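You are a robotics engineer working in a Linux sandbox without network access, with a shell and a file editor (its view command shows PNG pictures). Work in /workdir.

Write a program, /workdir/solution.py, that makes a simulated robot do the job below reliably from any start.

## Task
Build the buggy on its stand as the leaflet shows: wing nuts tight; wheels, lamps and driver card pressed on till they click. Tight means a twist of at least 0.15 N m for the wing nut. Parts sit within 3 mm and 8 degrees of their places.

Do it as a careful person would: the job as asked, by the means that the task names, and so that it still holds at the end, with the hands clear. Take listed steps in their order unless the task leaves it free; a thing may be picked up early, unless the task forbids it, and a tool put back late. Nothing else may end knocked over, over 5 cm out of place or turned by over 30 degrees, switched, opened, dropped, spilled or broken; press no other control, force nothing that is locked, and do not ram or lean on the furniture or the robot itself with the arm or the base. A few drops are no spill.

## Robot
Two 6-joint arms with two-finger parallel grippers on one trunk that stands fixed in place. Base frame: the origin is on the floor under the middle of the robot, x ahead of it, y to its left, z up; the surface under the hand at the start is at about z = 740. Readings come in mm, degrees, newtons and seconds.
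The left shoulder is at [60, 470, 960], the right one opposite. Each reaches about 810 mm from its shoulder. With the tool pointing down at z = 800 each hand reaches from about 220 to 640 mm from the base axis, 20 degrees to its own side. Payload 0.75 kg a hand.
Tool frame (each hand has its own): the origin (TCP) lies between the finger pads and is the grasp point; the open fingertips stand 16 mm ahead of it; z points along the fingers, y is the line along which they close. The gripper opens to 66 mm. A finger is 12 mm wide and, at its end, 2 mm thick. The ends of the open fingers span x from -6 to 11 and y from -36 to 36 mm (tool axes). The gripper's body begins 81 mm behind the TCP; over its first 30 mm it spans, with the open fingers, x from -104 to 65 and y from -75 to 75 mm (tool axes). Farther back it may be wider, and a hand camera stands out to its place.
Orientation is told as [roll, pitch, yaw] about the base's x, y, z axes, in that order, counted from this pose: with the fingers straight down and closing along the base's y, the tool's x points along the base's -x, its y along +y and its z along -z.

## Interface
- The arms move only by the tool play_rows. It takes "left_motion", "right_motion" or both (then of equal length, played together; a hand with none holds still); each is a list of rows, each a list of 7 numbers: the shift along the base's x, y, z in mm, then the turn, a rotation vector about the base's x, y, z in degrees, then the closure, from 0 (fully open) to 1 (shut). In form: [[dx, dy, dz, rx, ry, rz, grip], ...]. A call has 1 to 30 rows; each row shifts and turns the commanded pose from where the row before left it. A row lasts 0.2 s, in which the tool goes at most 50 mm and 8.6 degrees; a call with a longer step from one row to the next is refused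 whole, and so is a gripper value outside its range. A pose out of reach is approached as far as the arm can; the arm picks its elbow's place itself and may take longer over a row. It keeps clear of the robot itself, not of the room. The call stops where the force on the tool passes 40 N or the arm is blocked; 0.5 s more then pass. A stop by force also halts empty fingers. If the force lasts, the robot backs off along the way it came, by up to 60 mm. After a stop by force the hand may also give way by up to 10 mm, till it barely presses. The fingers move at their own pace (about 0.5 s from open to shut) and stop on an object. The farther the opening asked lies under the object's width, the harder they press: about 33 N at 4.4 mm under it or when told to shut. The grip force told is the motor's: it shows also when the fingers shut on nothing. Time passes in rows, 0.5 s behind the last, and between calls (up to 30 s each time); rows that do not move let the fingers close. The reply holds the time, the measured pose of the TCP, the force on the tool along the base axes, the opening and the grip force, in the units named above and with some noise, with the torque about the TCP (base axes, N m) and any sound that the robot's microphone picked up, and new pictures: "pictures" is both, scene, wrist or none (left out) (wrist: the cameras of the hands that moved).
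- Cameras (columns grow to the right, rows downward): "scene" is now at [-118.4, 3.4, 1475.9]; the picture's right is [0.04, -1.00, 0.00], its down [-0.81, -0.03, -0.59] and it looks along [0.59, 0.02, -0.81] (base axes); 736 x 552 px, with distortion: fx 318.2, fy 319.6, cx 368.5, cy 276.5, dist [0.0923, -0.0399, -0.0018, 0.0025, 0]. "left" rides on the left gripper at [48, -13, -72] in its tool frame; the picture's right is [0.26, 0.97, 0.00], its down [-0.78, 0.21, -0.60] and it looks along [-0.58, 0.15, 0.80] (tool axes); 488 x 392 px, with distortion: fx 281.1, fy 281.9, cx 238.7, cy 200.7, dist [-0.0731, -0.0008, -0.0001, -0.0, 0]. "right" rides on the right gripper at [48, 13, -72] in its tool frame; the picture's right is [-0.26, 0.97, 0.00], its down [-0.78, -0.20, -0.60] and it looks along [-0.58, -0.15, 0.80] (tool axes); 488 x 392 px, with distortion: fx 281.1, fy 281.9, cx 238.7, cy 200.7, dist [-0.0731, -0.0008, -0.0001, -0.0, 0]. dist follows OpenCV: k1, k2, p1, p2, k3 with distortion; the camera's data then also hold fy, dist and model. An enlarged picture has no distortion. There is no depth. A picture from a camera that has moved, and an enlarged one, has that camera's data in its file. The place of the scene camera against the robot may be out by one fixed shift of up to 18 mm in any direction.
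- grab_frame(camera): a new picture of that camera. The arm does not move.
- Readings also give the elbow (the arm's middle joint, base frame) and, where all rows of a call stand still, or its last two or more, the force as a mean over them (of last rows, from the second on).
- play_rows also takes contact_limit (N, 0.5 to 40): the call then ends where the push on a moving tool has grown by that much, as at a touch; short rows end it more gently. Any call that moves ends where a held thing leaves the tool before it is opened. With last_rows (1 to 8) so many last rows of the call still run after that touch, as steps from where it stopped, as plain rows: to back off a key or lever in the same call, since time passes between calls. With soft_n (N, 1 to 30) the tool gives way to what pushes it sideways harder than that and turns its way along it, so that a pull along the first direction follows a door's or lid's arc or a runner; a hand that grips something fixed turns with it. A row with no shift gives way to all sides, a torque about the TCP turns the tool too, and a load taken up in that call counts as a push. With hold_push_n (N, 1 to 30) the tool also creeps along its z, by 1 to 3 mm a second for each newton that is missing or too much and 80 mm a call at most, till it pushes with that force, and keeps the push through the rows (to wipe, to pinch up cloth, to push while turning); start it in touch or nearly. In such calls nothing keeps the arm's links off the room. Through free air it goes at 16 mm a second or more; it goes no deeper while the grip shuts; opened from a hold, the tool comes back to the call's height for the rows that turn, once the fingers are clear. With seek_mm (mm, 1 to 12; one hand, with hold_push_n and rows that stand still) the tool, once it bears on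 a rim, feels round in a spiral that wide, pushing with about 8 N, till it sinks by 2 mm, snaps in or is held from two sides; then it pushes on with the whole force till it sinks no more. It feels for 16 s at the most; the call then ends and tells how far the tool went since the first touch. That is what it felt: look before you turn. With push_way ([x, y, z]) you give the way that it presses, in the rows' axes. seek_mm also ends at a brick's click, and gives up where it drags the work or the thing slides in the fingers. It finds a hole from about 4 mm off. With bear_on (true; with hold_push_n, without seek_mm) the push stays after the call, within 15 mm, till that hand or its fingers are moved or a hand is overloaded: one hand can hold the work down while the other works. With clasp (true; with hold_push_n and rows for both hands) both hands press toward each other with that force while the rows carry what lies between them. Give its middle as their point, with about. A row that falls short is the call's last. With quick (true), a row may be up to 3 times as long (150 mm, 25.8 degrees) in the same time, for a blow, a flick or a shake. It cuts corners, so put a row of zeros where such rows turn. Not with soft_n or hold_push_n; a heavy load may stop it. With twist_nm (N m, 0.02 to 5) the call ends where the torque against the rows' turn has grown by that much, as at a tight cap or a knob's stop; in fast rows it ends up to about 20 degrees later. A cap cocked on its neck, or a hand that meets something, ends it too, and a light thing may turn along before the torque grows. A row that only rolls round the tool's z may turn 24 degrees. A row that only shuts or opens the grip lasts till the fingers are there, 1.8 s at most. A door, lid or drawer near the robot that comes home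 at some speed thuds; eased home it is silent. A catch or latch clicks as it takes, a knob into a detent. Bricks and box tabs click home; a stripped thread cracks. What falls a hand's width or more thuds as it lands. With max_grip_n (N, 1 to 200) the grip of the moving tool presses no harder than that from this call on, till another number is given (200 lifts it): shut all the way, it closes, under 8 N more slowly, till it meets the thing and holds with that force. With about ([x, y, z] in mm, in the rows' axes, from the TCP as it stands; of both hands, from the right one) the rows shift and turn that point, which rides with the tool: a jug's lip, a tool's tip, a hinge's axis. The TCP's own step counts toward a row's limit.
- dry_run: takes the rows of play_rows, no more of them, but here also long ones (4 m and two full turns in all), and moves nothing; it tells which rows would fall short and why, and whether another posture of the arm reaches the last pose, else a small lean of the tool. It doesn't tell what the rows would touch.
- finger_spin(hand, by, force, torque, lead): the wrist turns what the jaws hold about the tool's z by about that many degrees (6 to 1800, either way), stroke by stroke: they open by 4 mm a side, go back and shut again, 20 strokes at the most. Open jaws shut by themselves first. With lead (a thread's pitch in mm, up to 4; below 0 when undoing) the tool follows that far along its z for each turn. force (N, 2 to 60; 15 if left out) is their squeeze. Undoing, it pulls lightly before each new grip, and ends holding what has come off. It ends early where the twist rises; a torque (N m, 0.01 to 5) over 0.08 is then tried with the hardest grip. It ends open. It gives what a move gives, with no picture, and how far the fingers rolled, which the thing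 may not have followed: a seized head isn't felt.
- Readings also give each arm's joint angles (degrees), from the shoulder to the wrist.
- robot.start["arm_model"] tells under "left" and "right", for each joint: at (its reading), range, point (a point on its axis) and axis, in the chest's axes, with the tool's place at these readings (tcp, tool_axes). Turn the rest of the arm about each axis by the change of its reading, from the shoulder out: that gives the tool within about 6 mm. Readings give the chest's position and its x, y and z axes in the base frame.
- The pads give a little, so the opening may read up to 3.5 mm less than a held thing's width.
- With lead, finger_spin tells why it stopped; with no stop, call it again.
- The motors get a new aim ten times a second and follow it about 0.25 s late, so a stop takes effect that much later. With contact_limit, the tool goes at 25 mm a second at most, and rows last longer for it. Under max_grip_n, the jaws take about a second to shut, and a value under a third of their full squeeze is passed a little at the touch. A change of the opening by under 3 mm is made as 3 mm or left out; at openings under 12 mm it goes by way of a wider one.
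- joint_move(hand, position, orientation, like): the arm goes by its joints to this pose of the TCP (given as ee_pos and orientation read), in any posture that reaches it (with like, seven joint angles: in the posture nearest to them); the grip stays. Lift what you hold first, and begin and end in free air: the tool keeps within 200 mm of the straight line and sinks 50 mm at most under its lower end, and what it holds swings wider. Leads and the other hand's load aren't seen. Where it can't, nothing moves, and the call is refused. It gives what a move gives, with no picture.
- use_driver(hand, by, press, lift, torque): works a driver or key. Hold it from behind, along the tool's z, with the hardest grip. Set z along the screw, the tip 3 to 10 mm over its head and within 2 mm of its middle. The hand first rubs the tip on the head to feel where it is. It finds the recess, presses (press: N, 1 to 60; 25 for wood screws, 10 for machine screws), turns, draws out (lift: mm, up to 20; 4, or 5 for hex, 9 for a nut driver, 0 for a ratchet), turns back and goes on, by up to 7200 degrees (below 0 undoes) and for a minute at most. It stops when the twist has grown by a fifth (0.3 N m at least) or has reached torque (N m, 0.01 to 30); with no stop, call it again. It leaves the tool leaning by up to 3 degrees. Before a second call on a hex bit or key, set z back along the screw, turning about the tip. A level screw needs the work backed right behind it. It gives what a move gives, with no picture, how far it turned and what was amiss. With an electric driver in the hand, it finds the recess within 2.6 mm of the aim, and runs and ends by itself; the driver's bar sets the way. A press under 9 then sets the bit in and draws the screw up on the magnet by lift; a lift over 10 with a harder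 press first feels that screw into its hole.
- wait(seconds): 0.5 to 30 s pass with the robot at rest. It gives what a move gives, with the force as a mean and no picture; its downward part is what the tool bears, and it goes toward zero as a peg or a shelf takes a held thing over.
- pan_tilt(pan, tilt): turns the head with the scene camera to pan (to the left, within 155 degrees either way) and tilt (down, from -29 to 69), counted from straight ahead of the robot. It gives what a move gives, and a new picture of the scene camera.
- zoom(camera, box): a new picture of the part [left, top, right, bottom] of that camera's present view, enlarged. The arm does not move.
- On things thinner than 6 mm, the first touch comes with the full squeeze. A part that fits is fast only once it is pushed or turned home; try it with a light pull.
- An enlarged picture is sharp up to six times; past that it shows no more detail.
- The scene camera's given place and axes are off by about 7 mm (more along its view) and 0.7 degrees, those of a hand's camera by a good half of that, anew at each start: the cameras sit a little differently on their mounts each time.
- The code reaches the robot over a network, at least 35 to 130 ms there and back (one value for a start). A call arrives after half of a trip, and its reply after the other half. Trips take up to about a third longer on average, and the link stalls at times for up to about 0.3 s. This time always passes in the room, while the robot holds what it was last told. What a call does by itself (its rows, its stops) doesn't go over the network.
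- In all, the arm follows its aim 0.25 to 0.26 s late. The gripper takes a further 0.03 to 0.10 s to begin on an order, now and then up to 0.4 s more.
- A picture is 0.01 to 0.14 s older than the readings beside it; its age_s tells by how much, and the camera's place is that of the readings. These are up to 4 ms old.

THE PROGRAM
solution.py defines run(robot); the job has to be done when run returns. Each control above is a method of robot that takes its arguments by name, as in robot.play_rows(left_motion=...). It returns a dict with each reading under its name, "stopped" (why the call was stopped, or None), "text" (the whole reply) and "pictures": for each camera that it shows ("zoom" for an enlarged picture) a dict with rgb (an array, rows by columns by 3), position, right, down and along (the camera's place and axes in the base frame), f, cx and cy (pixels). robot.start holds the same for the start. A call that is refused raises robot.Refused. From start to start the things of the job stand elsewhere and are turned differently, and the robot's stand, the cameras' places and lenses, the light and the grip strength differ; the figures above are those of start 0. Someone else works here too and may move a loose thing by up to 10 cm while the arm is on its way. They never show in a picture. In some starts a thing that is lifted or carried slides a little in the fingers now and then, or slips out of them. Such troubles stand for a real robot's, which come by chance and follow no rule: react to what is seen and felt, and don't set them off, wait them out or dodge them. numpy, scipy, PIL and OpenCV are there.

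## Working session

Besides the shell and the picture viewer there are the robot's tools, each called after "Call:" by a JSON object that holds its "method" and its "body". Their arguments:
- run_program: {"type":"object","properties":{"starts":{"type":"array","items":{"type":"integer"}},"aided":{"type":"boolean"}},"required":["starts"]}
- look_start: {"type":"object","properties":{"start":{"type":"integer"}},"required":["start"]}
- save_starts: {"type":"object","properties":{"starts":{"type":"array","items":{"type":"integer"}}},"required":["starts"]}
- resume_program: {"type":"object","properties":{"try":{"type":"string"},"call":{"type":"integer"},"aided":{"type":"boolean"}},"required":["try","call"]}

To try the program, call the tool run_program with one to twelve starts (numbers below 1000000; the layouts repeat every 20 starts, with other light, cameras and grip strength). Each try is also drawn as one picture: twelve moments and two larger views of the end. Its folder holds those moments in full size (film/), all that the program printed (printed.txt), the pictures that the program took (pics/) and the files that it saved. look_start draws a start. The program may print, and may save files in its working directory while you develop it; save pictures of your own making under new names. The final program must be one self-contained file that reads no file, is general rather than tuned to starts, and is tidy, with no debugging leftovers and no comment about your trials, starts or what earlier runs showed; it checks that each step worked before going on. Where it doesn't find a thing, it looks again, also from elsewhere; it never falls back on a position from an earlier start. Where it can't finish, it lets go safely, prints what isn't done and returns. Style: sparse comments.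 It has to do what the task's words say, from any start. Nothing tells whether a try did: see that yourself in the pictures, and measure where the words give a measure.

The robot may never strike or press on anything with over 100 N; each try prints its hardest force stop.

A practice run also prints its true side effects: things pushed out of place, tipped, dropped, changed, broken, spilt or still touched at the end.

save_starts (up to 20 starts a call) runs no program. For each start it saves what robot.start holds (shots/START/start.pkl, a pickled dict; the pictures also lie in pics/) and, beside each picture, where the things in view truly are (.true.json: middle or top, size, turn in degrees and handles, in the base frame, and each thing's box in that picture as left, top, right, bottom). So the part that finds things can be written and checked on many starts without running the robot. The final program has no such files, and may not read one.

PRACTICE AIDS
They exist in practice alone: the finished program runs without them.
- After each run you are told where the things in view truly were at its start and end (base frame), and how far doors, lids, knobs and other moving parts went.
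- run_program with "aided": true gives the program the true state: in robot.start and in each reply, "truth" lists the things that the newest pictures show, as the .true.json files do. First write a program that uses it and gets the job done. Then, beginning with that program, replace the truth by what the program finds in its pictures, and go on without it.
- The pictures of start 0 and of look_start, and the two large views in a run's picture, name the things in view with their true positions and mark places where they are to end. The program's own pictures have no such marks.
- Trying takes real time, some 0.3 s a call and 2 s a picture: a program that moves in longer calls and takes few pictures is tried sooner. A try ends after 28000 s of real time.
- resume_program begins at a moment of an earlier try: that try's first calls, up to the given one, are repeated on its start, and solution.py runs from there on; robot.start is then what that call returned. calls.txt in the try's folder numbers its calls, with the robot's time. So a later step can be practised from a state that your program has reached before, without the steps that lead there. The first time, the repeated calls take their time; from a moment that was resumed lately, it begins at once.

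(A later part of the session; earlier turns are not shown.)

```bash
cd /workdir; cat src/50_find.py; cat e11.py; cat dev.py build.py lib.py ed.py
```

```text
# ---------------------------------------------------------------- finding things

def tones(rgb):
    return np.log(np.asarray(rgb, np.float32) + np.float32(BLACK)) @ TONE.T.astype(np.float32)


def mosaic(pics):
    """One view from enlarged pictures that the same camera took without moving."""
    f = max(p['f'] for p in pics)
    spans = [(f / p['f'], vec(p['cx'], p['cy']), vec(*p['rgb'].shape[1::-1])) for p in pics]
    centre = np.max([c * k for k, c, _ in spans], 0)
    size = tuple(int(n) for n in centre + np.max([(wh - c) * k for k, c, wh in spans], 0))
    rgb, valid = np.zeros(size[::-1] + (3,), np.uint8), np.zeros(size[::-1], np.uint8)
    for p, (k, c, _) in zip(pics, spans):
        A = np.c_[np.eye(2) * k, centre - c * k]
        here = cv2.warpAffine(np.ones(p['rgb'].shape[:2], np.uint8), A, size, flags=cv2.INTER_NEAREST) > 0
        rgb[here] = cv2.warpAffine(np.ascontiguousarray(p['rgb']), A, size, borderMode=cv2.BORDER_REPLICATE)[here]
        valid[here] = 1
    view = View(dict(pics[0], rgb=rgb, f=f, cx=centre[0], cy=centre[1]))
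    view.valid = valid
    return view


def mat_pose(view):
    """The board's pose in the frame of the view, from the largest blue patch; None if there is no such patch."""
    tone = tones(view.smooth)
    blue = (tone[..., 1] < -0.2) & (np.abs(tone[..., 2]) < 0.25 * -tone[..., 1])
    blue = cv2.morphologyEx(blue.astype(np.uint8), cv2.MORPH_OPEN, np.ones((3, 3), np.uint8))
    outlines = cv2.findContours(blue, cv2.RETR_EXTERNAL, cv2.CHAIN_APPROX_SIMPLE)[0]
    if not outlines:
        return None
    P = view.on_level(max(outlines, key=cv2.contourArea)[:, 0].astype(float), MAT_HEIGHT)
    centre, size, yaw = cv2.minAreaRect(P[:, :2].astype(np.float32))
    if np.abs(np.sort(size) / (2 * MAT) - 1).max() > 0.15:
        return None
    return pose((*centre, MAT_HEIGHT), rot(Z * ((yaw + (90 if size[0] > size[1] else 0) + 90) % 180 - 90)))


def heights(things, xy, sign=1):
    """The level of the things' top (or, with sign -1, underside) at these places."""
    eye = vec(*xy.mean(0), sign * 1e6)
    rays = np.c_[xy, np.zeros(len(xy))] - eye
    rays /= np.linalg.norm(rays, axis=1)[:, None]
    return eye[2] + rays[:, 2] * cast(things, eye, rays)[0]


def lying(kind, rest, at, yaw):
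    return pose(at, about_z(yaw)) @ kind.rests[rest]


def settle(kind, T, things):
    """The pose in which a part let go near T comes to lie on the things, and whether it lies on one level."""
    centre = apply(T, kind.shape.solids[0].centre)
    rest = max(kind.rests, key=lambda R: R[2, :3] @ T[2, :3])
    up = T[:3, :3] @ rest[2, :3]
    T = motion(np.r_[0, 0, 0, unit(np.cross(up, Z)) * angle(up, Z)], centre) @ T
    T = shifted(T, -Z * apply(T, kind.shape.points)[:, 2].min())
    if kind is MAST and T[2, 2] > 0.9:
        return T, True
    t = np.arange(-kind.shape.radius, kind.shape.radius, 1.5)
    xy = np.stack(np.meshgrid(t, t), -1).reshape(-1, 2) + apply(T, kind.shape.centre)[:2]
    under = heights([(kind.shape, T)], xy, -1)
    xy, under = xy[under < 1e3], under[under < 1e3]
    floor = np.maximum(heights(things, xy), TABLE_Z)
    rise, arms = floor - under, xy - centre[:2]
    low = floor[under < 1.5]
    if np.ptp(low) < 0.5 and rise.max() < low.max() + 0.1:
        return shifted(T, Z * low.max()), True
    best = linprog([1, 0, 0], -np.c_[np.ones(len(xy)), arms], -rise, bounds=[(None, None), (-0.3, 0.3), (-0.3, 0.3)]).x
    return motion(np.r_[0, 0, best[0], best[2] / RAD, -best[1] / RAD, 0], centre * (1, 1, 0)) @ T, False


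def leeway(kind, level, shift, turn):
    """How a part at rest may differ from its pose."""
    tip = 2.0 if kind in (NUT, CARD, MAST) else 0.15
    return spread((shift, shift, 0.1), (tip, tip, turn)) if level else spread((shift, shift, 1.0), (2.5, 2.5, turn))


class Finder:
    """Tells parts in a view by their colours, against the things that are already known."""

    def __init__(self, view, known):
        self.view, self.known, self.maps = view, list(known), {}
        scale = view.f / norm(view.T[:3, 3] - view.on_level(vec(view.w, view.h) / 2, 0)[0])
        self.step = step = max(1, int(scale / 0.62))
        self.scale = scale / step
        self.tone = tones(view.smooth[::step, ::step])
        self.uv = np.stack(np.meshgrid(np.arange(0, view.w, step), np.arange(0, view.h, step)), -1).astype(float)
        size = self.tone.shape[:2]
        self.rays = view.rays(self.uv.reshape(-1, 2))
        self.depth, colour, who = cast(self.known, view.T[:3, 3], self.rays)
        colour[who < 0] = TABLE
        expect = tones(colour).reshape(*size, 3)
        seen = (view.valid[::step, ::step] > 0) & (who >= 0).reshape(size)
        self.floor = view.on_level(self.uv.reshape(-1, 2), 0).reshape(*size, 3)
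        flats = [seen & (np.abs(colour - c).sum(1) < 1).reshape(size) for c in (BLUE, TABLE)]
        off, rim = self.tone - expect, (np.abs(self.floor[..., :2]) < MAT + 45).all(-1)
        casts = [np.median(off[m & rim], 0) for m in flats if (m & rim).sum() > 200] or [np.zeros(3)]
        self.tone -= casts[-1]
        expect[flats[0]] += casts[0] - casts[-1]
        off = self.tone - expect
        plain = ((flats[0] | flats[1]) & (np.abs(off) < (0.4, 0.1, 0.07)).all(-1)).astype(np.float32)
        self.tone[..., 0] -= cv2.blur(off[..., 0] * plain, (61, 61)) / (cv2.blur(plain, (61, 61)) + 0.02)
        self.usual = np.zeros(size, np.float32)
        for shift in ((0, 0), (1, 0), (-1, 0), (0, 1), (0, -1)):
            off = self.tone - np.roll(expect, shift, (0, 1))
            shade = np.clip(-off[..., 0], 0, None)
            width = np.where(flats[0] | flats[1], 1.0, 2.0)
            misfit = (off[..., 1] ** 2 / (0.07 + 0.1 * shade) ** 2 + off[..., 2] ** 2 / 0.05 ** 2) / width ** 2
            light = 12 / width ** 2 * np.exp(-0.5 * (off[..., 0] / 0.07 / width) ** 2) + 0.4 * np.exp(-(shade / 0.8) ** 2) * (shade > 0)
            self.usual = np.maximum(self.usual, light * np.exp(-0.5 * misfit))
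        self.usual[~seen] = 1.0

    def likeness(self, colour):
        """For each pixel, the chance that it shows this colour and not what is known to be there."""
        key = tuple(colour)
        if key not in self.maps:
            want = tones(colour * 0.85)
            width = vec(0.38, 0.1, 0.06) + vec(0, 0.2, 0.14) * norm(want[1:])
            self.maps[key] = np.exp((self.tone - want) ** 2 @ (-0.5 / width ** 2).astype(np.float32))
        return self.maps[key] / (self.maps[key] + self.usual + 0.04)

    def stencil(self, kind, T):
        """Points on the seen side of a part, with their colours, and points just outside its outline."""
        eye, centre, r = self.view.T[:3, 3], apply(T, kind.shape.centre), kind.shape.radius + 5
        ahead = unit(centre - eye)
        u = unit(np.cross(ahead, self.view.T[:3, 0]))
        gap = max(1.2, r / 22)
        t = np.arange(-r, r, gap)
        plane = (centre + t[:, None, None] * u + t[:, None] * np.cross(ahead, u)).reshape(-1, 3)
        rays = (plane - eye) / np.linalg.norm(plane - eye, axis=1)[:, None]
        dist, colour, who = cast([(kind.shape, T)], eye, rays, shade=0)
        away = cv2.distanceTransform((who < 0).reshape(len(t), -1).astype(np.uint8), cv2.DIST_L2, 3).ravel() * gap
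        inner, outer = np.nonzero((who == 0) & (colour.max(1) > 30))[0], np.nonzero((away > 2) & (away < 2.3 + 1.3 * gap))[0]
        inner, outer = [i[np.linspace(0, len(i) - 1, min(n, len(i))).astype(int)] for i, n in ((inner, 80), (outer, 50))]
        return eye + rays[inner] * dist[inner, None], colour[inner], plane[outer]

    def layers(self, kind):
        colours = np.unique([s.colour for s in kind.shape.solids if s.colour.max() > 30], axis=0)
        stack = np.array([self.likeness(c) for c in colours])
        blend = np.minimum(1, stack.sum(0))
        return colours, np.concatenate([0.88 * stack + 0.12 * blend, [1 - blend]])

    def match(self, layers, inner, colour, outer):
        """How well stencils, given as points in the world, lie on the picture: 1 at best."""
        colours, stack = layers
        which = np.r_[np.abs(colour[:, None] - colours).sum(2).argmin(1), np.full(outer.shape[-2], len(colours))]
        uv = np.rint(self.view.project(np.concatenate([inner, outer], -2))[0] / self.step).astype(int)
        value = stack[which, np.clip(uv[..., 1], 0, stack.shape[1] - 1), np.clip(uv[..., 0], 0, stack.shape[2] - 1)]
        members = which[:, None] == np.arange(len(stack))
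        counts = members.sum(0)
        means = value @ members / np.maximum(counts, 1)
        return np.exp(np.log(0.05 + means[..., :-1]) @ counts[:-1] / len(colour)) * (0.25 + 0.75 * means[..., -1] ** 2)

    def spots(self, kind, layers, count, near, radius):
        """Pixels where the body of such a part may be."""
        reach = (np.abs(self.floor[..., :2]) < MAT + (130, 150)).all(-1) & (self.floor[..., 0] > -MAT[0] - 55)
        reach &= (self.floor[..., 0] < MAT[0] + 35) | (np.abs(self.floor[..., 1]) > 270)
        if near is not None:
            reach &= np.linalg.norm(self.floor[..., :2] - near[:2], axis=-1) < radius + kind.shape.radius
        r = int(kind.shape.radius * self.scale)
        colours, stack = layers
        share = (self.stencil(kind, kind.rests[-1])[1][:, None] == colours).all(2).mean(0)
        tint = np.exp(sum(w * np.log(cv2.blur(layer, (r | 1,) * 2) + 0.01) for w, layer in zip(share, stack)))
        tint = cv2.GaussianBlur((tint * cv2.blur(stack[-1], (4 * r | 1,) * 2) ** 3).astype(np.float32), (0, 0), r / 4) * reach
        size = np.sort(kind.shape.his[0] - kind.shape.los[0])[1] * self.scale
        body, found = cv2.blur(1 - stack[-1], (int(0.6 * size) | 1,) * 2), []
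        body[(self.uv / self.step % max(1, round(size / 7))).any(-1)] = 0
        for _ in range(count + 7):
            away = np.linalg.norm(self.uv - self.uv.reshape(-1, 2)[tint.argmax()], axis=-1) / self.step
            here = (away < r + 2) & (body > 0.3) & reach
            found.append(self.uv[here][np.argsort(-body[here])[:150]])
            tint[away < r + 2] = 0
        return np.concatenate(found)

    def guesses(self, kind, layers, uv):
        """The likeliest poses for a part of this kind, best first."""
        found, eye = [], self.view.T[:3, 3]
        for rest, R in enumerate(kind.rests):
            height = apply(R, kind.shape.solids[0].centre)[2]
            floor = np.maximum(heights(self.known[:1], self.view.on_level(uv, height)[:, :2]), TABLE_Z).clip(max=0)
            at = self.view.on_level(uv, height + floor) - Z * height
            if kind is MAST and R[2, 2] > 0.9:
                at = MAST_HOLDER[None]
            bearing = np.arctan2(at[:, 1] - eye[1], at[:, 0] - eye[0])
            middle = np.argsort(bearing)[len(at) // 2]
            spins = Rotation.from_rotvec(np.outer(bearing[middle] - bearing, Z)).as_matrix()
            upright = [S for S in kind.twins if R[2, :3] @ S[:3, :3] @ R[2, :3] > 0.99]
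            for yaw in np.arange(0, 360 / len(upright), 15 if kind.shape.radius < 40 else 7.5):
                inner, colour, outer = self.stencil(kind, lying(kind, rest, at[middle], yaw))
                value = self.match(layers, (inner - at[middle]) @ spins + at[:, None], colour,
                                   (outer - at[middle]) @ spins + at[:, None])
                for _ in range(5):
                    i = value.argmax()
                    found.append((value[i], rest, at[i], yaw + (bearing[i] - bearing[middle]) / RAD))
                    value[np.linalg.norm(at - at[i], axis=1) < 14] = 0
        found.sort(key=lambda g: -g[0])
        return [(v, lying(kind, rest, at, yaw)) for v, rest, at, yaw in found if v > max(0.15, 0.4 * found[0][0])]

    def judge(self, kind, layers, T):
        """How sure it is that a part lies near T, and the pose that fits best."""
        eye = self.view.T[:3, 3]
        steps = np.linspace(-1, 1, 17)
        for size in (0.3, 0.3, 0.12):
            S, level = settle(kind, T, self.known)
            old, new = apply(T, kind.shape.centre), apply(S, kind.shape.centre)
            centre = old + (old - eye) * (new[2] - old[2]) / (old[2] - eye[2])
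            T = shifted(S, centre - new)
            inner, colour, outer = self.stencil(kind, T)
            best, reach = np.zeros(3), size * (kind.shape.radius + 5)
            for way in [vec(*a[:2] * reach, 0) for a in T[:3, :3].T if abs(a[2]) < 0.8] + [Z * 10]:
                moves = best + np.outer(steps, way)
                spins = Rotation.from_rotvec(np.outer(-moves[:, 2] * RAD, Z)).as_matrix()
                at = centre + moves[:, None] * (1, 1, 0)
                value = self.match(layers, (inner - centre) @ spins + at, colour, (outer - centre) @ spins + at)
                best = moves[(value - 0.01 * steps ** 2).argmax()]
            T = motion(vec(*best[:2], 0, 0, 0, best[2]), centre) @ T
        T, level = settle(kind, T, self.known)
        fit = track([self.view], [(kind.shape, T)], self.known, apply(T, kind.shape.centre), leeway(kind, level, 1.5, 5), 120)
        T = fit.M @ T
        return math.sqrt(self.match(layers, *self.stencil(kind, T)) * (0.2 + 0.8 * fit.quality)), T

    def take(self, kind, T):
        """Counts a found part among the known things."""
        self.known.append((kind.shape, T))
        covered = cast([(kind.shape, T)], self.view.T[:3, 3], self.rays)[2].reshape(self.usual.shape) == 0
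        self.usual[cv2.dilate(covered.astype(np.uint8), np.ones((3, 3), np.uint8)) > 0] = 8

    def find(self, kind, count, near=None, radius=150.0):
        """The poses of up to `count` parts of this kind, the surest first."""
        layers = self.layers(kind)
        uv = self.spots(kind, layers, count, near, radius)
        guesses = self.guesses(kind, layers, uv) if len(uv) else []
        judged, apart = [], max(14.0, 0.7 * kind.shape.radius)
        while guesses and len(judged) < count + 3:
            spot = apply(guesses[0][1], kind.shape.centre)
            here = [norm(apply(T, kind.shape.centre) - spot) < apart for _, T in guesses]
            rivals = []
            for (value, T), same in zip(guesses, here):
                if same and value > 0.65 * guesses[0][0] and len(rivals) < 6 and all(kind.turn(T, U) > 20 for U in rivals):
                    rivals.append(T)
            judged.append(max((self.judge(kind, layers, T) for T in rivals), key=lambda j: j[0]))
            guesses = [g for g, same in zip(guesses, here) if not same]
        found = []
        self.last = getattr(self, 'last', [])
        for sure, T in sorted(judged, key=lambda j: -j[0]):
            if len(found) < count and sure > 0.45 and all(norm(apply(T, kind.shape.centre) - apply(U, kind.shape.centre)) > apart for U in found):
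                self.take(kind, T)
                found.append(T)
                self.last.append((kind.name, sure))
            elif sure > 0.42: self.last.append(('_', sure))
        return found
def run(robot):
    cell=dev.resume(robot,globals()); arm,f=cell.arm,cell.f; o=cell.other(arm)
    def text(): return [l for l in cell.reply['text'].split('\n') if not l.startswith(('left_','right','chest','head','time','left joint'))]
    STIFFNESS[0]=1.38
    T=pose(vec(-50,-215,0)-about_z(35)@DOWN@TIP,about_z(35)@DOWN)
    dev.note('room',clearance(apply(T,hand_points(0)),cell.obstacles()[1:],0,30))
    o.closure=1; o.go(o.joints(shifted(T,Z*40))); o.look(); o.glide(shifted(T,Z*8),shifted(T,Z*-1),pace=4)
    ob=inverse(o.side,o.aim)[0]; q0=o.q; at=apply(o.tool,TIP)
    for F in [(0,0,-5),(0,0,-10),(0,0,-15),(0,0,-20),(0,0,-25),(0,0,-30),(0,4,-30),(0,8,-30),(0,0,-30)]:
        o.send([forward(o.side,ob+o.pushing(vec(*F),at))[0]],free=False)
        dev.note('BEAR',F,'dq',o.q-q0,'gap',inverse(o.side,o.aim)[0]-o.q-o.play.lead(o.q),'F',o.force,'tip',apply(o.tool,TIP)-at,text())
    dev.checkpoint(cell,'bearing')
    arm.glide(f.at(-4.5),pace=1.5); f.measure(); arm.creep(f.way*2); f.measure()
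    base=inverse(arm.side,arm.aim)[0]; q0=arm.q
    for F in (3,6,9,12,15,18,21,24):
        o.send([forward(o.side,ob+o.pushing(vec(0,max(0,F-9)*0.7,-30),at))[0]],free=False)
        arm.send([forward(arm.side,base+arm.pushing(f.way*F-Z*F/8,arm.load[:3,3]))[0]],free=False)
        dev.note('PUSH',F,'dq',arm.q-q0,'gap',inverse(arm.side,arm.aim)[0]-arm.q-arm.play.lead(arm.q),text())
        f.measure(); dev.note('board',cell.bearings.x[:6],'other tip',apply(o.tool,TIP)-at)
import os,pickle,time,json,atexit
import numpy as np,cv2
CFG=json.load(open('/workdir/cfg.json'))
UPTO=CFG.get('upto',99)
G=None; N=0; T=0; T0=time.time(); MOVES=[]; SN=0; LIVE=False
def fmt(a):
    if isinstance(a,(float,np.floating)): return '%.2f'%a
    if isinstance(a,np.ndarray): return '['+' '.join('%.1f'%x for x in a.ravel())+']'
    return str(a)
def note(*a):
    line='%d %.0fs '%(N,T)+' '.join(map(fmt,a))
    if LIVE: open('log.txt','a').write(line+'\n')
    else: print(line)
def count(r):
    global N,T
    N+=1
    if r and 'time' in r:
        T=r['time']
        if r.get('stopped'): note('STOP',r['stopped'][:200])
        s=[v for k,v in r.items() if 'sound' in k or 'hear' in k or 'micro' in k]
        if s: note('SOUND',s)
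        for k in r:
            if k not in KEYS: KEYS.add(k); note('key',k,str(r[k])[:80]) if len(KEYS)>26 else 0
KEYS=set()
def move(arm,before,piece,free,opt):
    pickle.dump(dict(n=N,side=arm.side,before=before,aims=np.array(piece),after=arm.q,free=free,opt=opt,lead=arm.play.lead(arm.q),band=arm.play.band.copy(),held=bool(arm.part),F=arm.force,M=arm.moment),open('moves.pkl','ab'))
def snap(v,movers,others,tag):
    if not LIVE or not CFG.get('snap',1): return
    os.makedirs('dbg',exist_ok=True)
    pickle.dump(dict(T=v.T,movers=[(name(s),T) for s,T in movers],others=[(name(s),T) for s,T in others],f=v.f,c=v.c,png=cv2.imencode('.jpg',v.rgb[...,::-1],[1,97])[1]),open('dbg/%04d_%s.pkl'%(N,tag),'wb'))
def name(s):
    for k,o in G.items():
        if o is s: return k
        if getattr(o,'shape',None) is s and hasattr(o,'pinches'): return k+'.shape'
    for k in (1,-1):
        if G['FINGERS'][k] is s: return 'FINGERS[%d]'%k
class P(pickle.Pickler):
    def persistent_id(s,o):
        if o is s.robot: return 'robot'
        if isinstance(o,type) or type(o).__name__ in('Kind','Shape'):
            for k,v in G.items():
                if v is o and (not isinstance(o,type) or o.__module__==G['Cell'].__module__): return k
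class U(pickle.Unpickler):
    def persistent_load(s,k): return s.robot if k=='robot' else G[k]
def checkpoint(cell,tag):
    r,cell.reply=cell.reply,None
    with open('ck_%d.pkl'%N,'wb') as f:
        p=P(f); p.robot=cell.robot; p.dump((cell,N))
    cell.reply=r
    note('CHECKPOINT',tag,'real %.0f'%(time.time()-T0))
def load(path,robot,g):
    global G; G=g
    u=U(open(path,'rb')); u.robot=robot
    cell,n=u.load()
    fresh=g['make_seats']()
    for s,f in zip(cell.seats,fresh):
        for k,v in f.__dict__.items():
            if k!='part': setattr(s,k,v)
    return cell,n
def resume(robot,g):
    global G,N,LIVE,T,T0; G=g; LIVE=True; N=0; T0=time.time()
    if robot.start['time']<0.01: return None
    cell,N=load('/workdir/runs/'+CFG['resume'],robot,g); cell.reply=robot.start
    if 'left_ee_pos' in robot.start:
        for a in cell.arms: a.hear(robot.start)
    return cell
import glob,sys,json,re
final='final' in sys.argv
cfg={}
for a in sys.argv[1:]:
    if '=' in a:
        k,v=a.split('=',1); cfg[k]=int(v) if v.lstrip('-').isdigit() else v
json.dump(cfg,open('/workdir/cfg.json','w'))
src='\n\n'.join(open(f).read() for f in sorted(glob.glob('/workdir/src/*.py')))
if final:
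    src=''.join(l for l in src.splitlines(True) if not l.rstrip().endswith('#dev'))
    assert 'dev.' not in src
else:
    src="import sys; sys.path.insert(0,'/workdir'); import dev\n"+src
    if 'exp' in cfg: src+='\n'+open('/workdir/'+cfg['exp']).read()
open('/workdir/solution.py','w').write(src); compile(src,'solution.py','exec'); print('built',cfg,len(src.splitlines()))
import glob,os,sys
sys.path.insert(0,'/workdir')
import dev
for _f in sorted(glob.glob('/workdir/src/*.py')):
    exec(compile(open(_f).read(),_f,'exec'))
import pickle
from tools_m import montage
np.set_printoptions(precision=2,suppress=True,linewidth=170)
def overlay(v,movers,others=(),scale=1,count=1500):
    im=cv2.resize(v.rgb[...,::-1],None,fx=scale,fy=scale,interpolation=cv2.INTER_CUBIC)
    e=Edges(v,list(movers),list(others),4,count)
    if e.n:
        met=(e.score*np.exp(-.5*(e.offset/1.5)**2)).max(1)
        for p,m in zip(e.uv,met):
            cv2.circle(im,tuple(int(round(((x+.5)*scale-.5)*16)) for x in p),12,(0,255,0) if m>.4 else (0,0,255),-1,cv2.LINE_AA,4)
    return im
def render(v,things):
    uv=np.stack(np.meshgrid(np.arange(v.w),np.arange(v.h)),-1).reshape(-1,2).astype(float)
    return cast(things,v.T[:3,3],v.rays(uv))[1].reshape(v.h,v.w,3).astype(np.uint8)[...,::-1].copy()
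def ortho(v,x0,x1,y0,y1,z,s):
    xs=np.arange(x1,x0,-1/s);ys=np.arange(y1,y0,-1/s)
    P=np.stack(np.broadcast_arrays(xs[:,None],ys[None,:],z),-1).astype(float)
    uv=v.project(P)[0].astype(np.float32)
    return cv2.remap(v.rgb[...,::-1],uv[...,0],uv[...,1],cv2.INTER_CUBIC)
def lastrun(s=None):
    return sorted(glob.glob('/workdir/runs/*_start%s'%('*' if s is None else s)))[-1]
def loadpic(f):
    import json
    d=json.load(open(f[:-4]+'.json')); d['rgb']=cv2.imread(f)[...,::-1].copy(); return d

def loadsnap(f):
    d=pickle.load(open(f,'rb'))
    v=View(dict(rgb=cv2.imdecode(d['png'],1)[...,::-1],f=d['f'],cx=d['c'][0],cy=d['c'][1]),d['T'])
    return v,[(eval(n),T) for n,T in d['movers']],[(eval(n),T) for n,T in d['others']]
def moves(run):
    out=[]
    with open(glob.glob('/workdir/runs/'+run+'*')[0]+'/moves.pkl','rb') as f:
        while True:
            try: m=pickle.load(f)
            except EOFError: return out
            m['qa']=inverse(m['side'],m['aims'])[0]; J=forward(m['side'],m['after'])[1]
            m['tau']=-(J[:3].T@m['F']/RAD/1000+J[3:].T@m['M']); m['gap']=m['qa'][-1]-m['after']; out.append(m)
def scatter(series,w=460,h=300,title=''):
    im=np.full((h,w,3),255,np.uint8); from plot import COL
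    xs=np.concatenate([s[0] for s in series]);ys=np.concatenate([s[1] for s in series])
    x0,x1,y0,y1=*np.percentile(xs,(.3,99.7)),*np.percentile(ys,(.3,99.7))
    def ticks(a,b):
        st=10**np.floor(np.log10((b-a)/2+1e-9)); st*=5 if (b-a)/st>14 else 2 if (b-a)/st>7 else 1
        return np.arange(np.ceil(a/st)*st,b,st)
    fx=lambda x:35+(x-x0)/(x1-x0+1e-9)*(w-45); fy=lambda y:h-18-(y-y0)/(y1-y0+1e-9)*(h-28)
    for y in ticks(y0,y1): cv2.line(im,(30,int(fy(y))),(w,int(fy(y))),(225,225,225)); cv2.putText(im,'%g'%round(y,3),(0,int(fy(y))+3),0,.33,(0,0,0))
    for x in ticks(x0,x1): cv2.line(im,(int(fx(x)),0),(int(fx(x)),h-14),(225,225,225)); cv2.putText(im,'%g'%round(x,3),(int(fx(x))-8,h-3),0,.33,(0,0,0))
    for k,(x,y) in enumerate(series):
        for a,b in zip(x,y): cv2.circle(im,(int(fx(a)*16),int(fy(b)*16)),24,COL[k%6],-1,cv2.LINE_AA,4)
    cv2.putText(im,title,(40,14),0,.5,(0,0,0)); return im
def ck(path):
    return dev.load('/workdir/runs/'+path,None,globals())[0]
def sub(p,*pairs):
    s=open('/workdir/src/'+p).read()
    for a,b in zip(pairs[::2],pairs[1::2]):
        assert a in s,(p,a); s=s.replace(a,b)
    open('/workdir/src/'+p,'w').write(s)
```

```bash
cd /workdir
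ls runs | tail -20; ls runs/031_start12; cat runs/031_start12/log.txt | cut -c1-220 | tail -60; cat show.py crop.py; ls tmp | head -50
```

```text
018_start9
019_start0
019_start1
019_start4
019_start9
020_start0
020_start12
020_start4
020_start6
021_start12
022_start12
023_start12
024_start12
025_start12
026_start12
027_start12
028_start12
029_start12
030_start12
031_start12
calls.txt
ck_314.pkl
dbg
film
film.png
log.txt
moves.pkl
pics
printed.txt
solution.py
316 569s look left [-0.2 0.4 0.0 -0.0 -0.0 0.1] [0.3 0.3 0.2 0.1 0.1 0.1] 0.66 165.78 0
316 569s load [0.0 -0.0 0.1 0.1 -0.1 0.0] 0.60 127.52
316 569s chassis [0.5 -0.2 0.0 0.0 -0.1 -0.1] 0.64 90.03
316 569s    seen aside [0.5 0.0 0.0] h [-4.5] turn [0.1 -0.0 -0.2] F [6.9 -9.7 -5.3]
318 570s look left [0.2 -0.2 0.2 0.0 0.0 -0.0] [0.2 0.2 0.2 0.1 0.1 0.1] 0.67 169.92 0
318 570s load [0.0 0.1 -0.1 0.1 0.0 0.0] 0.59 132.35
318 570s chassis [0.0 0.4 0.1 -0.0 -0.0 -0.1] 0.64 91.31
318 570s    seen aside [0.5 0.0 0.2] h [-4.3] turn [0.2 -0.0 -0.1] F [1.7 -3.1 -5.8]
319 571s key left_mean force [2.07, -3.33, -5.78]
319 571s key right_mean force [0.03, 0.65, 25.63]
320 572s PUSH 3 dq [0.1 -0.0 -0.1 0.2 -0.5 -0.1] gap [0.5 -0.5 -0.1 0.2 -0.5 -0.1] ['stops so far: 1, the hardest at 42 N']
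321 572s look left [-0.1 -0.1 -0.2 -0.0 0.0 0.0] [0.2 0.2 0.2 0.1 0.1 0.1] 0.60 173.60 0
321 572s load [-0.0 -0.0 0.1 -0.1 0.0 0.0] 0.59 126.80
321 572s chassis [0.5 -0.8 0.2 -0.0 -0.1 0.0] 0.64 97.73
321 572s    seen aside [0.4 0.0 0.5] h [-5.9] turn [-0.3 -0.0 -0.3] F [4.5 -3.8 -5.0]
321 572s board [9.5 4.7 -4.1 -0.1 -0.3 -0.5] other tip [1.7 -0.9 -0.2]
323 574s PUSH 6 dq [0.2 -0.1 -0.1 0.4 -0.7 -0.1] gap [1.0 -0.5 -0.3 0.3 -1.1 -0.0] ['stops so far: 1, the hardest at 42 N']
324 574s look left [-0.1 0.2 0.0 0.0 -0.0 0.0] [0.2 0.2 0.2 0.1 0.1 0.1] 0.58 174.57 0
324 574s load [0.1 0.0 -0.2 0.7 0.1 0.1] 0.59 131.19
324 574s chassis [0.3 -1.1 0.3 -0.1 -0.0 0.1] 0.63 97.30
324 574s    seen aside [0.4 0.0 1.0] h [-7.1] turn [-0.5 -0.0 -0.6] F [-1.4 4.2 -5.3]
324 574s board [9.5 4.8 -4.1 -0.1 -0.3 -0.5] other tip [1.7 -0.9 -0.2]
326 576s PUSH 9 dq [0.2 -0.1 -0.2 0.4 -0.7 -0.3] gap [1.6 -0.6 -0.4 0.5 -1.9 0.1] ['stops so far: 1, the hardest at 42 N']
327 576s look left [-0.0 0.0 0.0 -0.0 -0.0 -0.0] [0.2 0.2 0.2 0.1 0.1 0.1] 0.55 187.23 0
327 576s load [0.1 -0.1 0.0 0.3 0.4 -0.1] 0.61 132.35
327 576s chassis [0.2 -1.3 0.3 -0.0 -0.0 0.2] 0.63 104.28
327 576s    seen aside [0.6 0.0 1.3] h [-7.3] turn [-0.3 -0.0 -0.7] F [2.0 3.1 -2.6]
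327 576s board [9.5 4.8 -4.1 -0.1 -0.3 -0.5] other tip [1.8 -1.0 -0.2]
329 578s PUSH 12 dq [0.2 -0.1 -0.1 0.6 -1.1 -0.4] gap [2.2 -0.6 -0.7 0.6 -2.3 0.3] ['stops so far: 1, the hardest at 42 N']
330 578s look left [0.1 0.0 0.1 0.0 -0.0 -0.0] [0.2 0.2 0.2 0.1 0.1 0.1] 0.55 185.15 0
330 578s load [-0.0 -0.0 0.1 -0.1 0.1 -0.1] 0.60 134.45
330 578s chassis [0.2 -1.4 0.4 -0.1 -0.1 0.2] 0.63 102.22
330 578s    seen aside [0.6 0.0 1.2] h [-8.2] turn [-0.5 -0.0 -0.8] F [2.2 4.8 -1.2]
330 578s board [9.5 4.8 -4.1 -0.1 -0.3 -0.5] other tip [1.8 -1.0 -0.3]
332 580s PUSH 15 dq [0.2 -0.2 -0.0 0.5 -1.3 -0.4] gap [2.9 -0.6 -1.0 0.8 -2.9 0.2] ['stops so far: 1, the hardest at 42 N']
333 580s look left [-0.1 -0.0 0.1 -0.0 0.0 -0.0] [0.2 0.2 0.2 0.1 0.1 0.1] 0.55 180.04 0
333 580s load [0.0 -0.0 0.0 -0.0 0.0 -0.1] 0.60 133.28
333 580s chassis [0.3 -1.3 0.3 -0.1 -0.0 0.2] 0.62 102.23
333 580s    seen aside [0.4 0.0 1.4] h [-8.6] turn [-0.6 -0.0 -0.6] F [0.7 9.9 -0.4]
333 580s board [9.5 4.8 -4.1 -0.1 -0.3 -0.5] other tip [1.9 -1.1 -0.3]
335 582s SOUND ['snap']
335 582s key heard snap
335 582s PUSH 18 dq [0.4 -0.2 0.1 0.4 -1.7 -0.3] gap [3.3 -0.6 -1.3 1.2 -3.2 0.2] ['heard: snap', 'stops so far: 1, the hardest at 42 N']
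336 582s look left [-0.1 -0.1 -0.1 -0.0 0.0 0.0] [0.2 0.2 0.2 0.1 0.1 0.1] 0.54 183.05 0
336 582s load [1.0 -0.0 -0.1 0.2 1.3 -0.9] 0.58 137.72
336 582s chassis [0.3 -1.3 0.4 -0.1 -0.0 0.3] 0.62 104.74
336 582s    seen aside [0.3 0.0 0.9] h [-9.2] turn [0.5 0.0 -0.1] F [0.2 12.1 1.2]
336 582s board [9.5 4.8 -4.1 -0.1 -0.3 -0.5] other tip [2.0 -1.1 -0.3]
338 584s PUSH 21 dq [0.4 -0.2 0.2 0.5 -1.8 -0.3] gap [4.0 -0.6 -1.6 1.3 -3.9 0.2] ['stops so far: 1, the hardest at 42 N']
339 584s look left [-0.1 0.1 0.1 0.0 -0.0 -0.0] [0.2 0.2 0.2 0.1 0.1 0.1] 0.56 181.12 0
339 584s load [-0.1 0.0 0.1 -0.5 0.1 -0.1] 0.58 135.93
339 584s chassis [0.2 -1.3 0.3 -0.1 0.0 0.3] 0.62 104.52
339 584s    seen aside [0.3 0.0 0.7] h [-9.3] turn [0.5 0.0 0.0] F [-2.0 19.4 1.8]
339 584s board [9.5 4.8 -4.1 -0.1 -0.3 -0.5] other tip [2.1 -1.2 -0.3]
341 585s PUSH 24 dq [0.8 -0.2 0.1 0.6 -2.7 -0.0] gap [4.2 -0.7 -1.7 1.5 -3.8 -0.1] ['stops so far: 1, the hardest at 42 N']
342 585s look left [-0.2 0.3 0.2 -0.0 -0.0 0.0] [0.2 0.2 0.2 0.1 0.1 0.1] 0.50 200.83 0
342 585s load [4.4 -0.1 -0.3 0.5 1.9 -0.8] 0.58 137.84
342 585s chassis [0.1 -1.5 0.4 -0.0 -0.0 0.5] 0.62 110.08
342 585s    seen aside [-0.0 0.0 0.7] h [-9.7] turn [1.5 0.0 0.8] F [-3.4 21.3 3.2]
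342 585s board [9.5 4.8 -4.1 -0.1 -0.3 -0.5] other tip [2.2 -1.2 -0.4]
# show.py RUNDIR first last [tagfilter] [cols] [width] [raw]
from lib import *
d=glob.glob('/workdir/runs/'+sys.argv[1]+'*')[0]; a,b=int(sys.argv[2]),int(sys.argv[3]); tag=sys.argv[4] if len(sys.argv)>4 else ''
fs=[f for f in sorted(glob.glob(d+'/dbg/*.pkl')) if a<=int(os.path.basename(f)[:4])<=b and any(t in os.path.basename(f) for t in tag.split(','))]
w=int(sys.argv[6]) if len(sys.argv)>6 else 488; ims=[]
for f in fs:
    v,m,o=loadsnap(f); ims.append(overlay(v,m if 'raw' not in sys.argv else m[:1],o,scale=w/v.w,count=700) if 'raw' not in sys.argv else cv2.resize(v.rgb[...,::-1],None,fx=w/v.w,fy=w/v.w,interpolation=cv2.INTER_CUBIC))
montage(ims,int(sys.argv[5]) if len(sys.argv)>5 else 4,'/workdir/tmp/a.png',labels=[os.path.basename(f)[:-4] for f in fs]); print(len(ims))
# crop.py RUN first last tags half(px) zoom cols : crops round the first mover, raw | overlay
from lib import *
d=glob.glob('/workdir/runs/'+sys.argv[1]+'*')[0]; a,b=int(sys.argv[2]),int(sys.argv[3]); tag=sys.argv[4]; h=int(sys.argv[5]); k=float(sys.argv[6])
fs=[f for f in sorted(glob.glob(d+'/dbg/*.pkl')) if a<=int(os.path.basename(f)[:4])<=b and any(t in os.path.basename(f) for t in tag.split(','))]
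ims=[];L=[]
for f in fs:
    v,m,o=loadsnap(f); c=v.project(apply(m[0][1],m[0][0].centre))[0]*k
    for im in ([cv2.resize(v.rgb[...,::-1],None,fx=k,fy=k,interpolation=cv2.INTER_CUBIC)] if 'one' not in sys.argv else [])+([overlay(v,m,o,scale=k,count=1500)] if 'raw' not in sys.argv else []):
        ims.append(cv2.getRectSubPix(im,(int(2*h*k),)*2,tuple(map(float,c)))); L.append(os.path.basename(f)[:-4])
montage(ims,int(sys.argv[7]),'/workdir/tmp/a.png',labels=L); print(len(ims),v.w,v.f)
a.png
b.png
c.png
cams.pkl
cams2.pkl
d.png
fing.pkl
fing2.pkl
fit1.pkl
found.pkl
gaps.pkl
o1
o2
ov0.png
ov1.png
times.txt
```

View /workdir/start0/pics/000_scene.png

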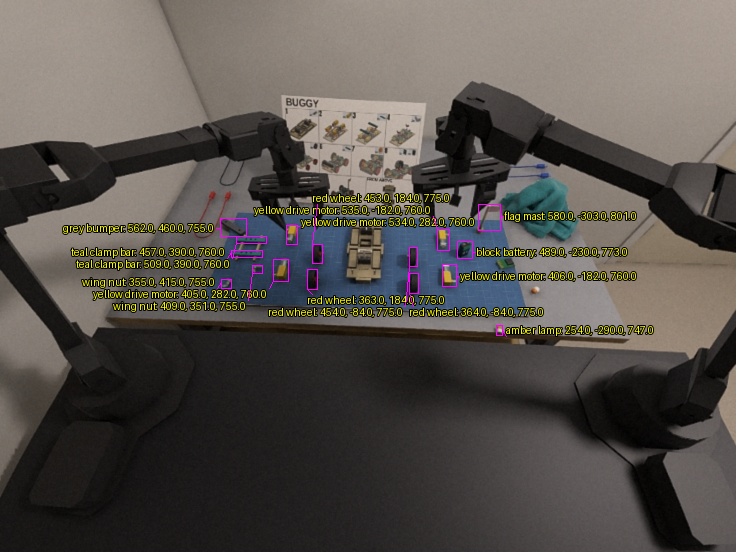

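```bash
cd /workdir; for r in 027 028 029; do echo == $r; grep -hE "rolled|STOP|nut \[|TIGHT|Trouble" runs/${r}_start12/log.txt | cut -c1-200 | tail -32; done; cat e8.py | tail -30
```

```text
== 027
216 285s PLACED front wing nut [-0.1 -0.0 -0.6 -1.0 -0.3 0.0] 0.75
218 288s nut [-55.3 0.1 32.6] turned 0.85 tilt 0.45 0.77 1
220 296s rolled -53.73 159.55 off [2.4 -0.6 4.2 -0.5 -0.2 -0.1] M [-10.0 0.0 15.0] -0.16 F [3.3 -6.3 -3.1] w 16.00
223 304s nut [-55.7 1.1 32.3] turned -0.25 tilt 0.19 0.74 1
225 316s rolled -62.02 159.50 off [4.5 -0.4 5.2 -0.7 -0.5 -0.0] M [-10.0 -4.0 15.0] -0.15 F [4.6 -5.9 -3.0] w 16.00
228 325s nut [-55.7 0.1 31.8] turned -3.09 tilt 0.89 0.72 1
230 338s rolled -59.32 159.65 off [4.0 0.9 6.3 -0.8 -0.4 -0.1] M [5.0 6.0 10.0] -0.10 F [4.9 -7.0 -1.7] w 15.60
233 346s nut [-55.7 0.9 31.5] turned 0.24 tilt 0.48 0.73 1
235 354s rolled -62.84 159.40 off [4.2 0.3 5.3 -0.9 -0.6 -0.0] M [-2.0 17.0 21.0] -0.25 F [6.2 -8.2 -1.7] w 16.00
238 362s nut [-55.7 0.1 31.1] turned -0.99 tilt 0.38 0.75 1
240 375s rolled -61.47 159.48 off [5.2 0.2 5.3 -0.9 -0.6 -0.0] M [3.0 6.0 8.0] -0.08 F [5.5 -8.6 -1.2] w 16.00
243 383s nut [-55.6 0.3 30.4] turned 1.45 tilt 1.11 0.75 1
245 392s rolled -63.81 159.19 off [4.8 0.0 5.1 -1.0 -0.5 -0.1] M [-20.0 1.0 17.0] -0.21 F [2.3 -3.8 -2.2] w 16.00
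248 400s nut [-55.6 0.3 29.9] turned -1.24 tilt 0.70 0.74 1
250 413s rolled -61.71 159.68 off [4.1 -0.5 5.4 -1.0 -0.6 -0.0] M [4.0 4.0 11.0] -0.10 F [5.0 -6.2 -1.7] w 16.00
253 421s nut [-55.7 0.1 29.7] turned -2.72 tilt 0.66 0.74 1
255 432s rolled -59.52 159.64 off [4.8 -0.4 5.1 -0.7 -0.6 0.0] M [0.0 8.0 10.0] -0.12 F [5.1 -8.2 -1.3] w 16.00
258 440s nut [-55.5 0.1 29.1] turned -0.32 tilt 1.74 0.74 1
260 450s rolled -61.80 159.45 off [5.4 0.3 4.6 -0.8 -0.5 -0.0] M [-5.0 1.0 13.0] -0.13 F [4.5 -7.7 -3.1] w 16.00
263 458s nut [-55.6 0.2 28.8] turned 1.28 tilt 0.96 0.74 1
265 472s rolled -64.08 159.32 off [5.7 1.1 4.4 -1.0 -0.8 0.0] M [2.0 2.0 13.0] -0.12 F [7.1 -10.3 -3.4] w 15.60
268 480s nut [-55.6 -0.1 28.2] turned 8.11 tilt 0.75 0.79 1
271 490s rolled -70.61 159.47 off [3.9 -0.7 4.3 -0.9 -0.6 -0.0] M [-14.0 1.0 15.0] -0.17 F [3.4 -4.6 -2.4] w 16.00
274 498s nut [-55.6 -0.3 27.9] turned -1.30 tilt 0.95 0.73 1
276 507s rolled -61.54 159.32 off [4.5 -0.5 4.2 -0.6 -0.4 -0.0] M [8.0 7.0 11.0] -0.10 F [4.6 -5.9 -2.1] w 16.40
279 515s nut [-55.8 -0.1 27.8] turned 2.36 tilt 1.04 0.77 1
281 525s STOP stopped in row 22 (left hand): the torque grew by the amount asked; the commanded pose is now the measured one
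281 525s rolled -65.05 77.86 off [1.0 0.3 1.1 -0.6 -0.1 -0.1] M [7.0 3.0 -4.0] 0.04 F [1.7 -0.7 0.0] w 17.20
282 527s STOP stopped in row 3 (left hand): the held thing left the tool; the commanded pose is now the measured one
285 534s nut [-55.2 -0.2 27.7] turned 6.03 tilt 0.31 0.79 1
== 028
== 029
357 633s rolled -42.01 160.04 off [-1.6 -0.9 -1.4] w 16.00
360 638s nut [54.9 -0.3 32.3] turned -4.12 tilt 0.96 0.72 1
362 646s rolled -57.96 159.80 off [-0.8 0.6 -2.2] w 16.00
365 650s nut [55.1 -0.4 31.7] turned -12.46 tilt 1.21 0.72 1
367 658s rolled -49.68 160.01 off [-0.2 -0.7 2.1] w 16.00
370 662s nut [55.0 -0.3 31.6] turned -1.87 tilt 0.91 0.72 1
372 670s rolled -60.17 159.90 off [-0.3 0.1 -1.6] w 16.00
375 675s nut [55.1 0.1 30.8] turned -4.78 tilt 0.93 0.75 1
377 683s rolled -57.29 159.88 off [-2.6 -0.3 -1.3] w 16.00
380 687s nut [54.9 0.3 30.8] turned 0.47 tilt 0.22 0.76 1
382 695s rolled -62.60 159.77 off [-2.0 -0.4 -1.9] w 16.00
385 699s nut [54.9 0.2 30.7] turned 0.53 tilt 0.55 0.76 1
387 708s rolled -62.79 159.97 off [-1.5 -0.6 0.2] w 16.00
390 712s nut [54.8 0.1 30.5] turned 0.93 tilt 0.77 0.74 1
392 720s rolled -62.97 159.97 off [-1.1 -0.6 -0.9] w 16.00
395 724s nut [54.8 0.2 30.0] turned -0.12 tilt 0.73 0.77 1
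397 732s rolled -61.91 160.07 off [-2.1 -0.3 -1.8] w 16.00
400 737s nut [54.7 0.2 29.9] turned 1.03 tilt 0.54 0.76 1
402 747s rolled -62.95 159.67 off [-0.1 -0.1 -1.4] w 16.00
405 751s nut [54.9 0.2 28.8] turned -3.37 tilt 0.52 0.78 1
407 759s rolled -58.97 160.14 off [-2.3 -0.5 -2.1] w 16.00
410 763s nut [55.0 0.2 28.3] turned 0.33 tilt 0.57 0.82 1
412 771s rolled -62.17 160.05 off [-2.6 -0.3 -2.5] w 16.40
415 776s nut [54.8 0.2 28.1] turned 2.01 tilt 0.81 0.83 1
417 787s STOP stopped in row 25 (left hand): the torque grew by the amount asked; the commanded pose is now the measured one
417 787s rolled -63.99 98.45 off [1.5 0.7 -0.1] w 16.40
422 793s nut [55.1 -1.1 27.5] turned -1.68 tilt 0.89 0.78 1
424 800s STOP stopped in row 13 (left hand): the torque grew by the amount asked; the commanded pose is now the measured one
424 800s rolled -121.50 -31.96 off [1.2 -0.6 -2.7] w 17.60
429 805s nut [54.5 -1.2 28.2] turned 3.88 tilt 1.74 0.77 1
432 815s rolled -78.22 160.59 off [-3.1 -6.8 2.5] w 16.00
435 819s nut [55.8 -0.0 29.4] turned 21.83 tilt 2.86 0.44 6
def run(robot):
    cell=dev.resume(robot,globals()); arm=cell.arm; seat=cell.seats[7]
    insert(cell,arm,seat,cell.leg); dev.checkpoint(cell,'on')
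    Spanner(cell,seat).tighten()
```

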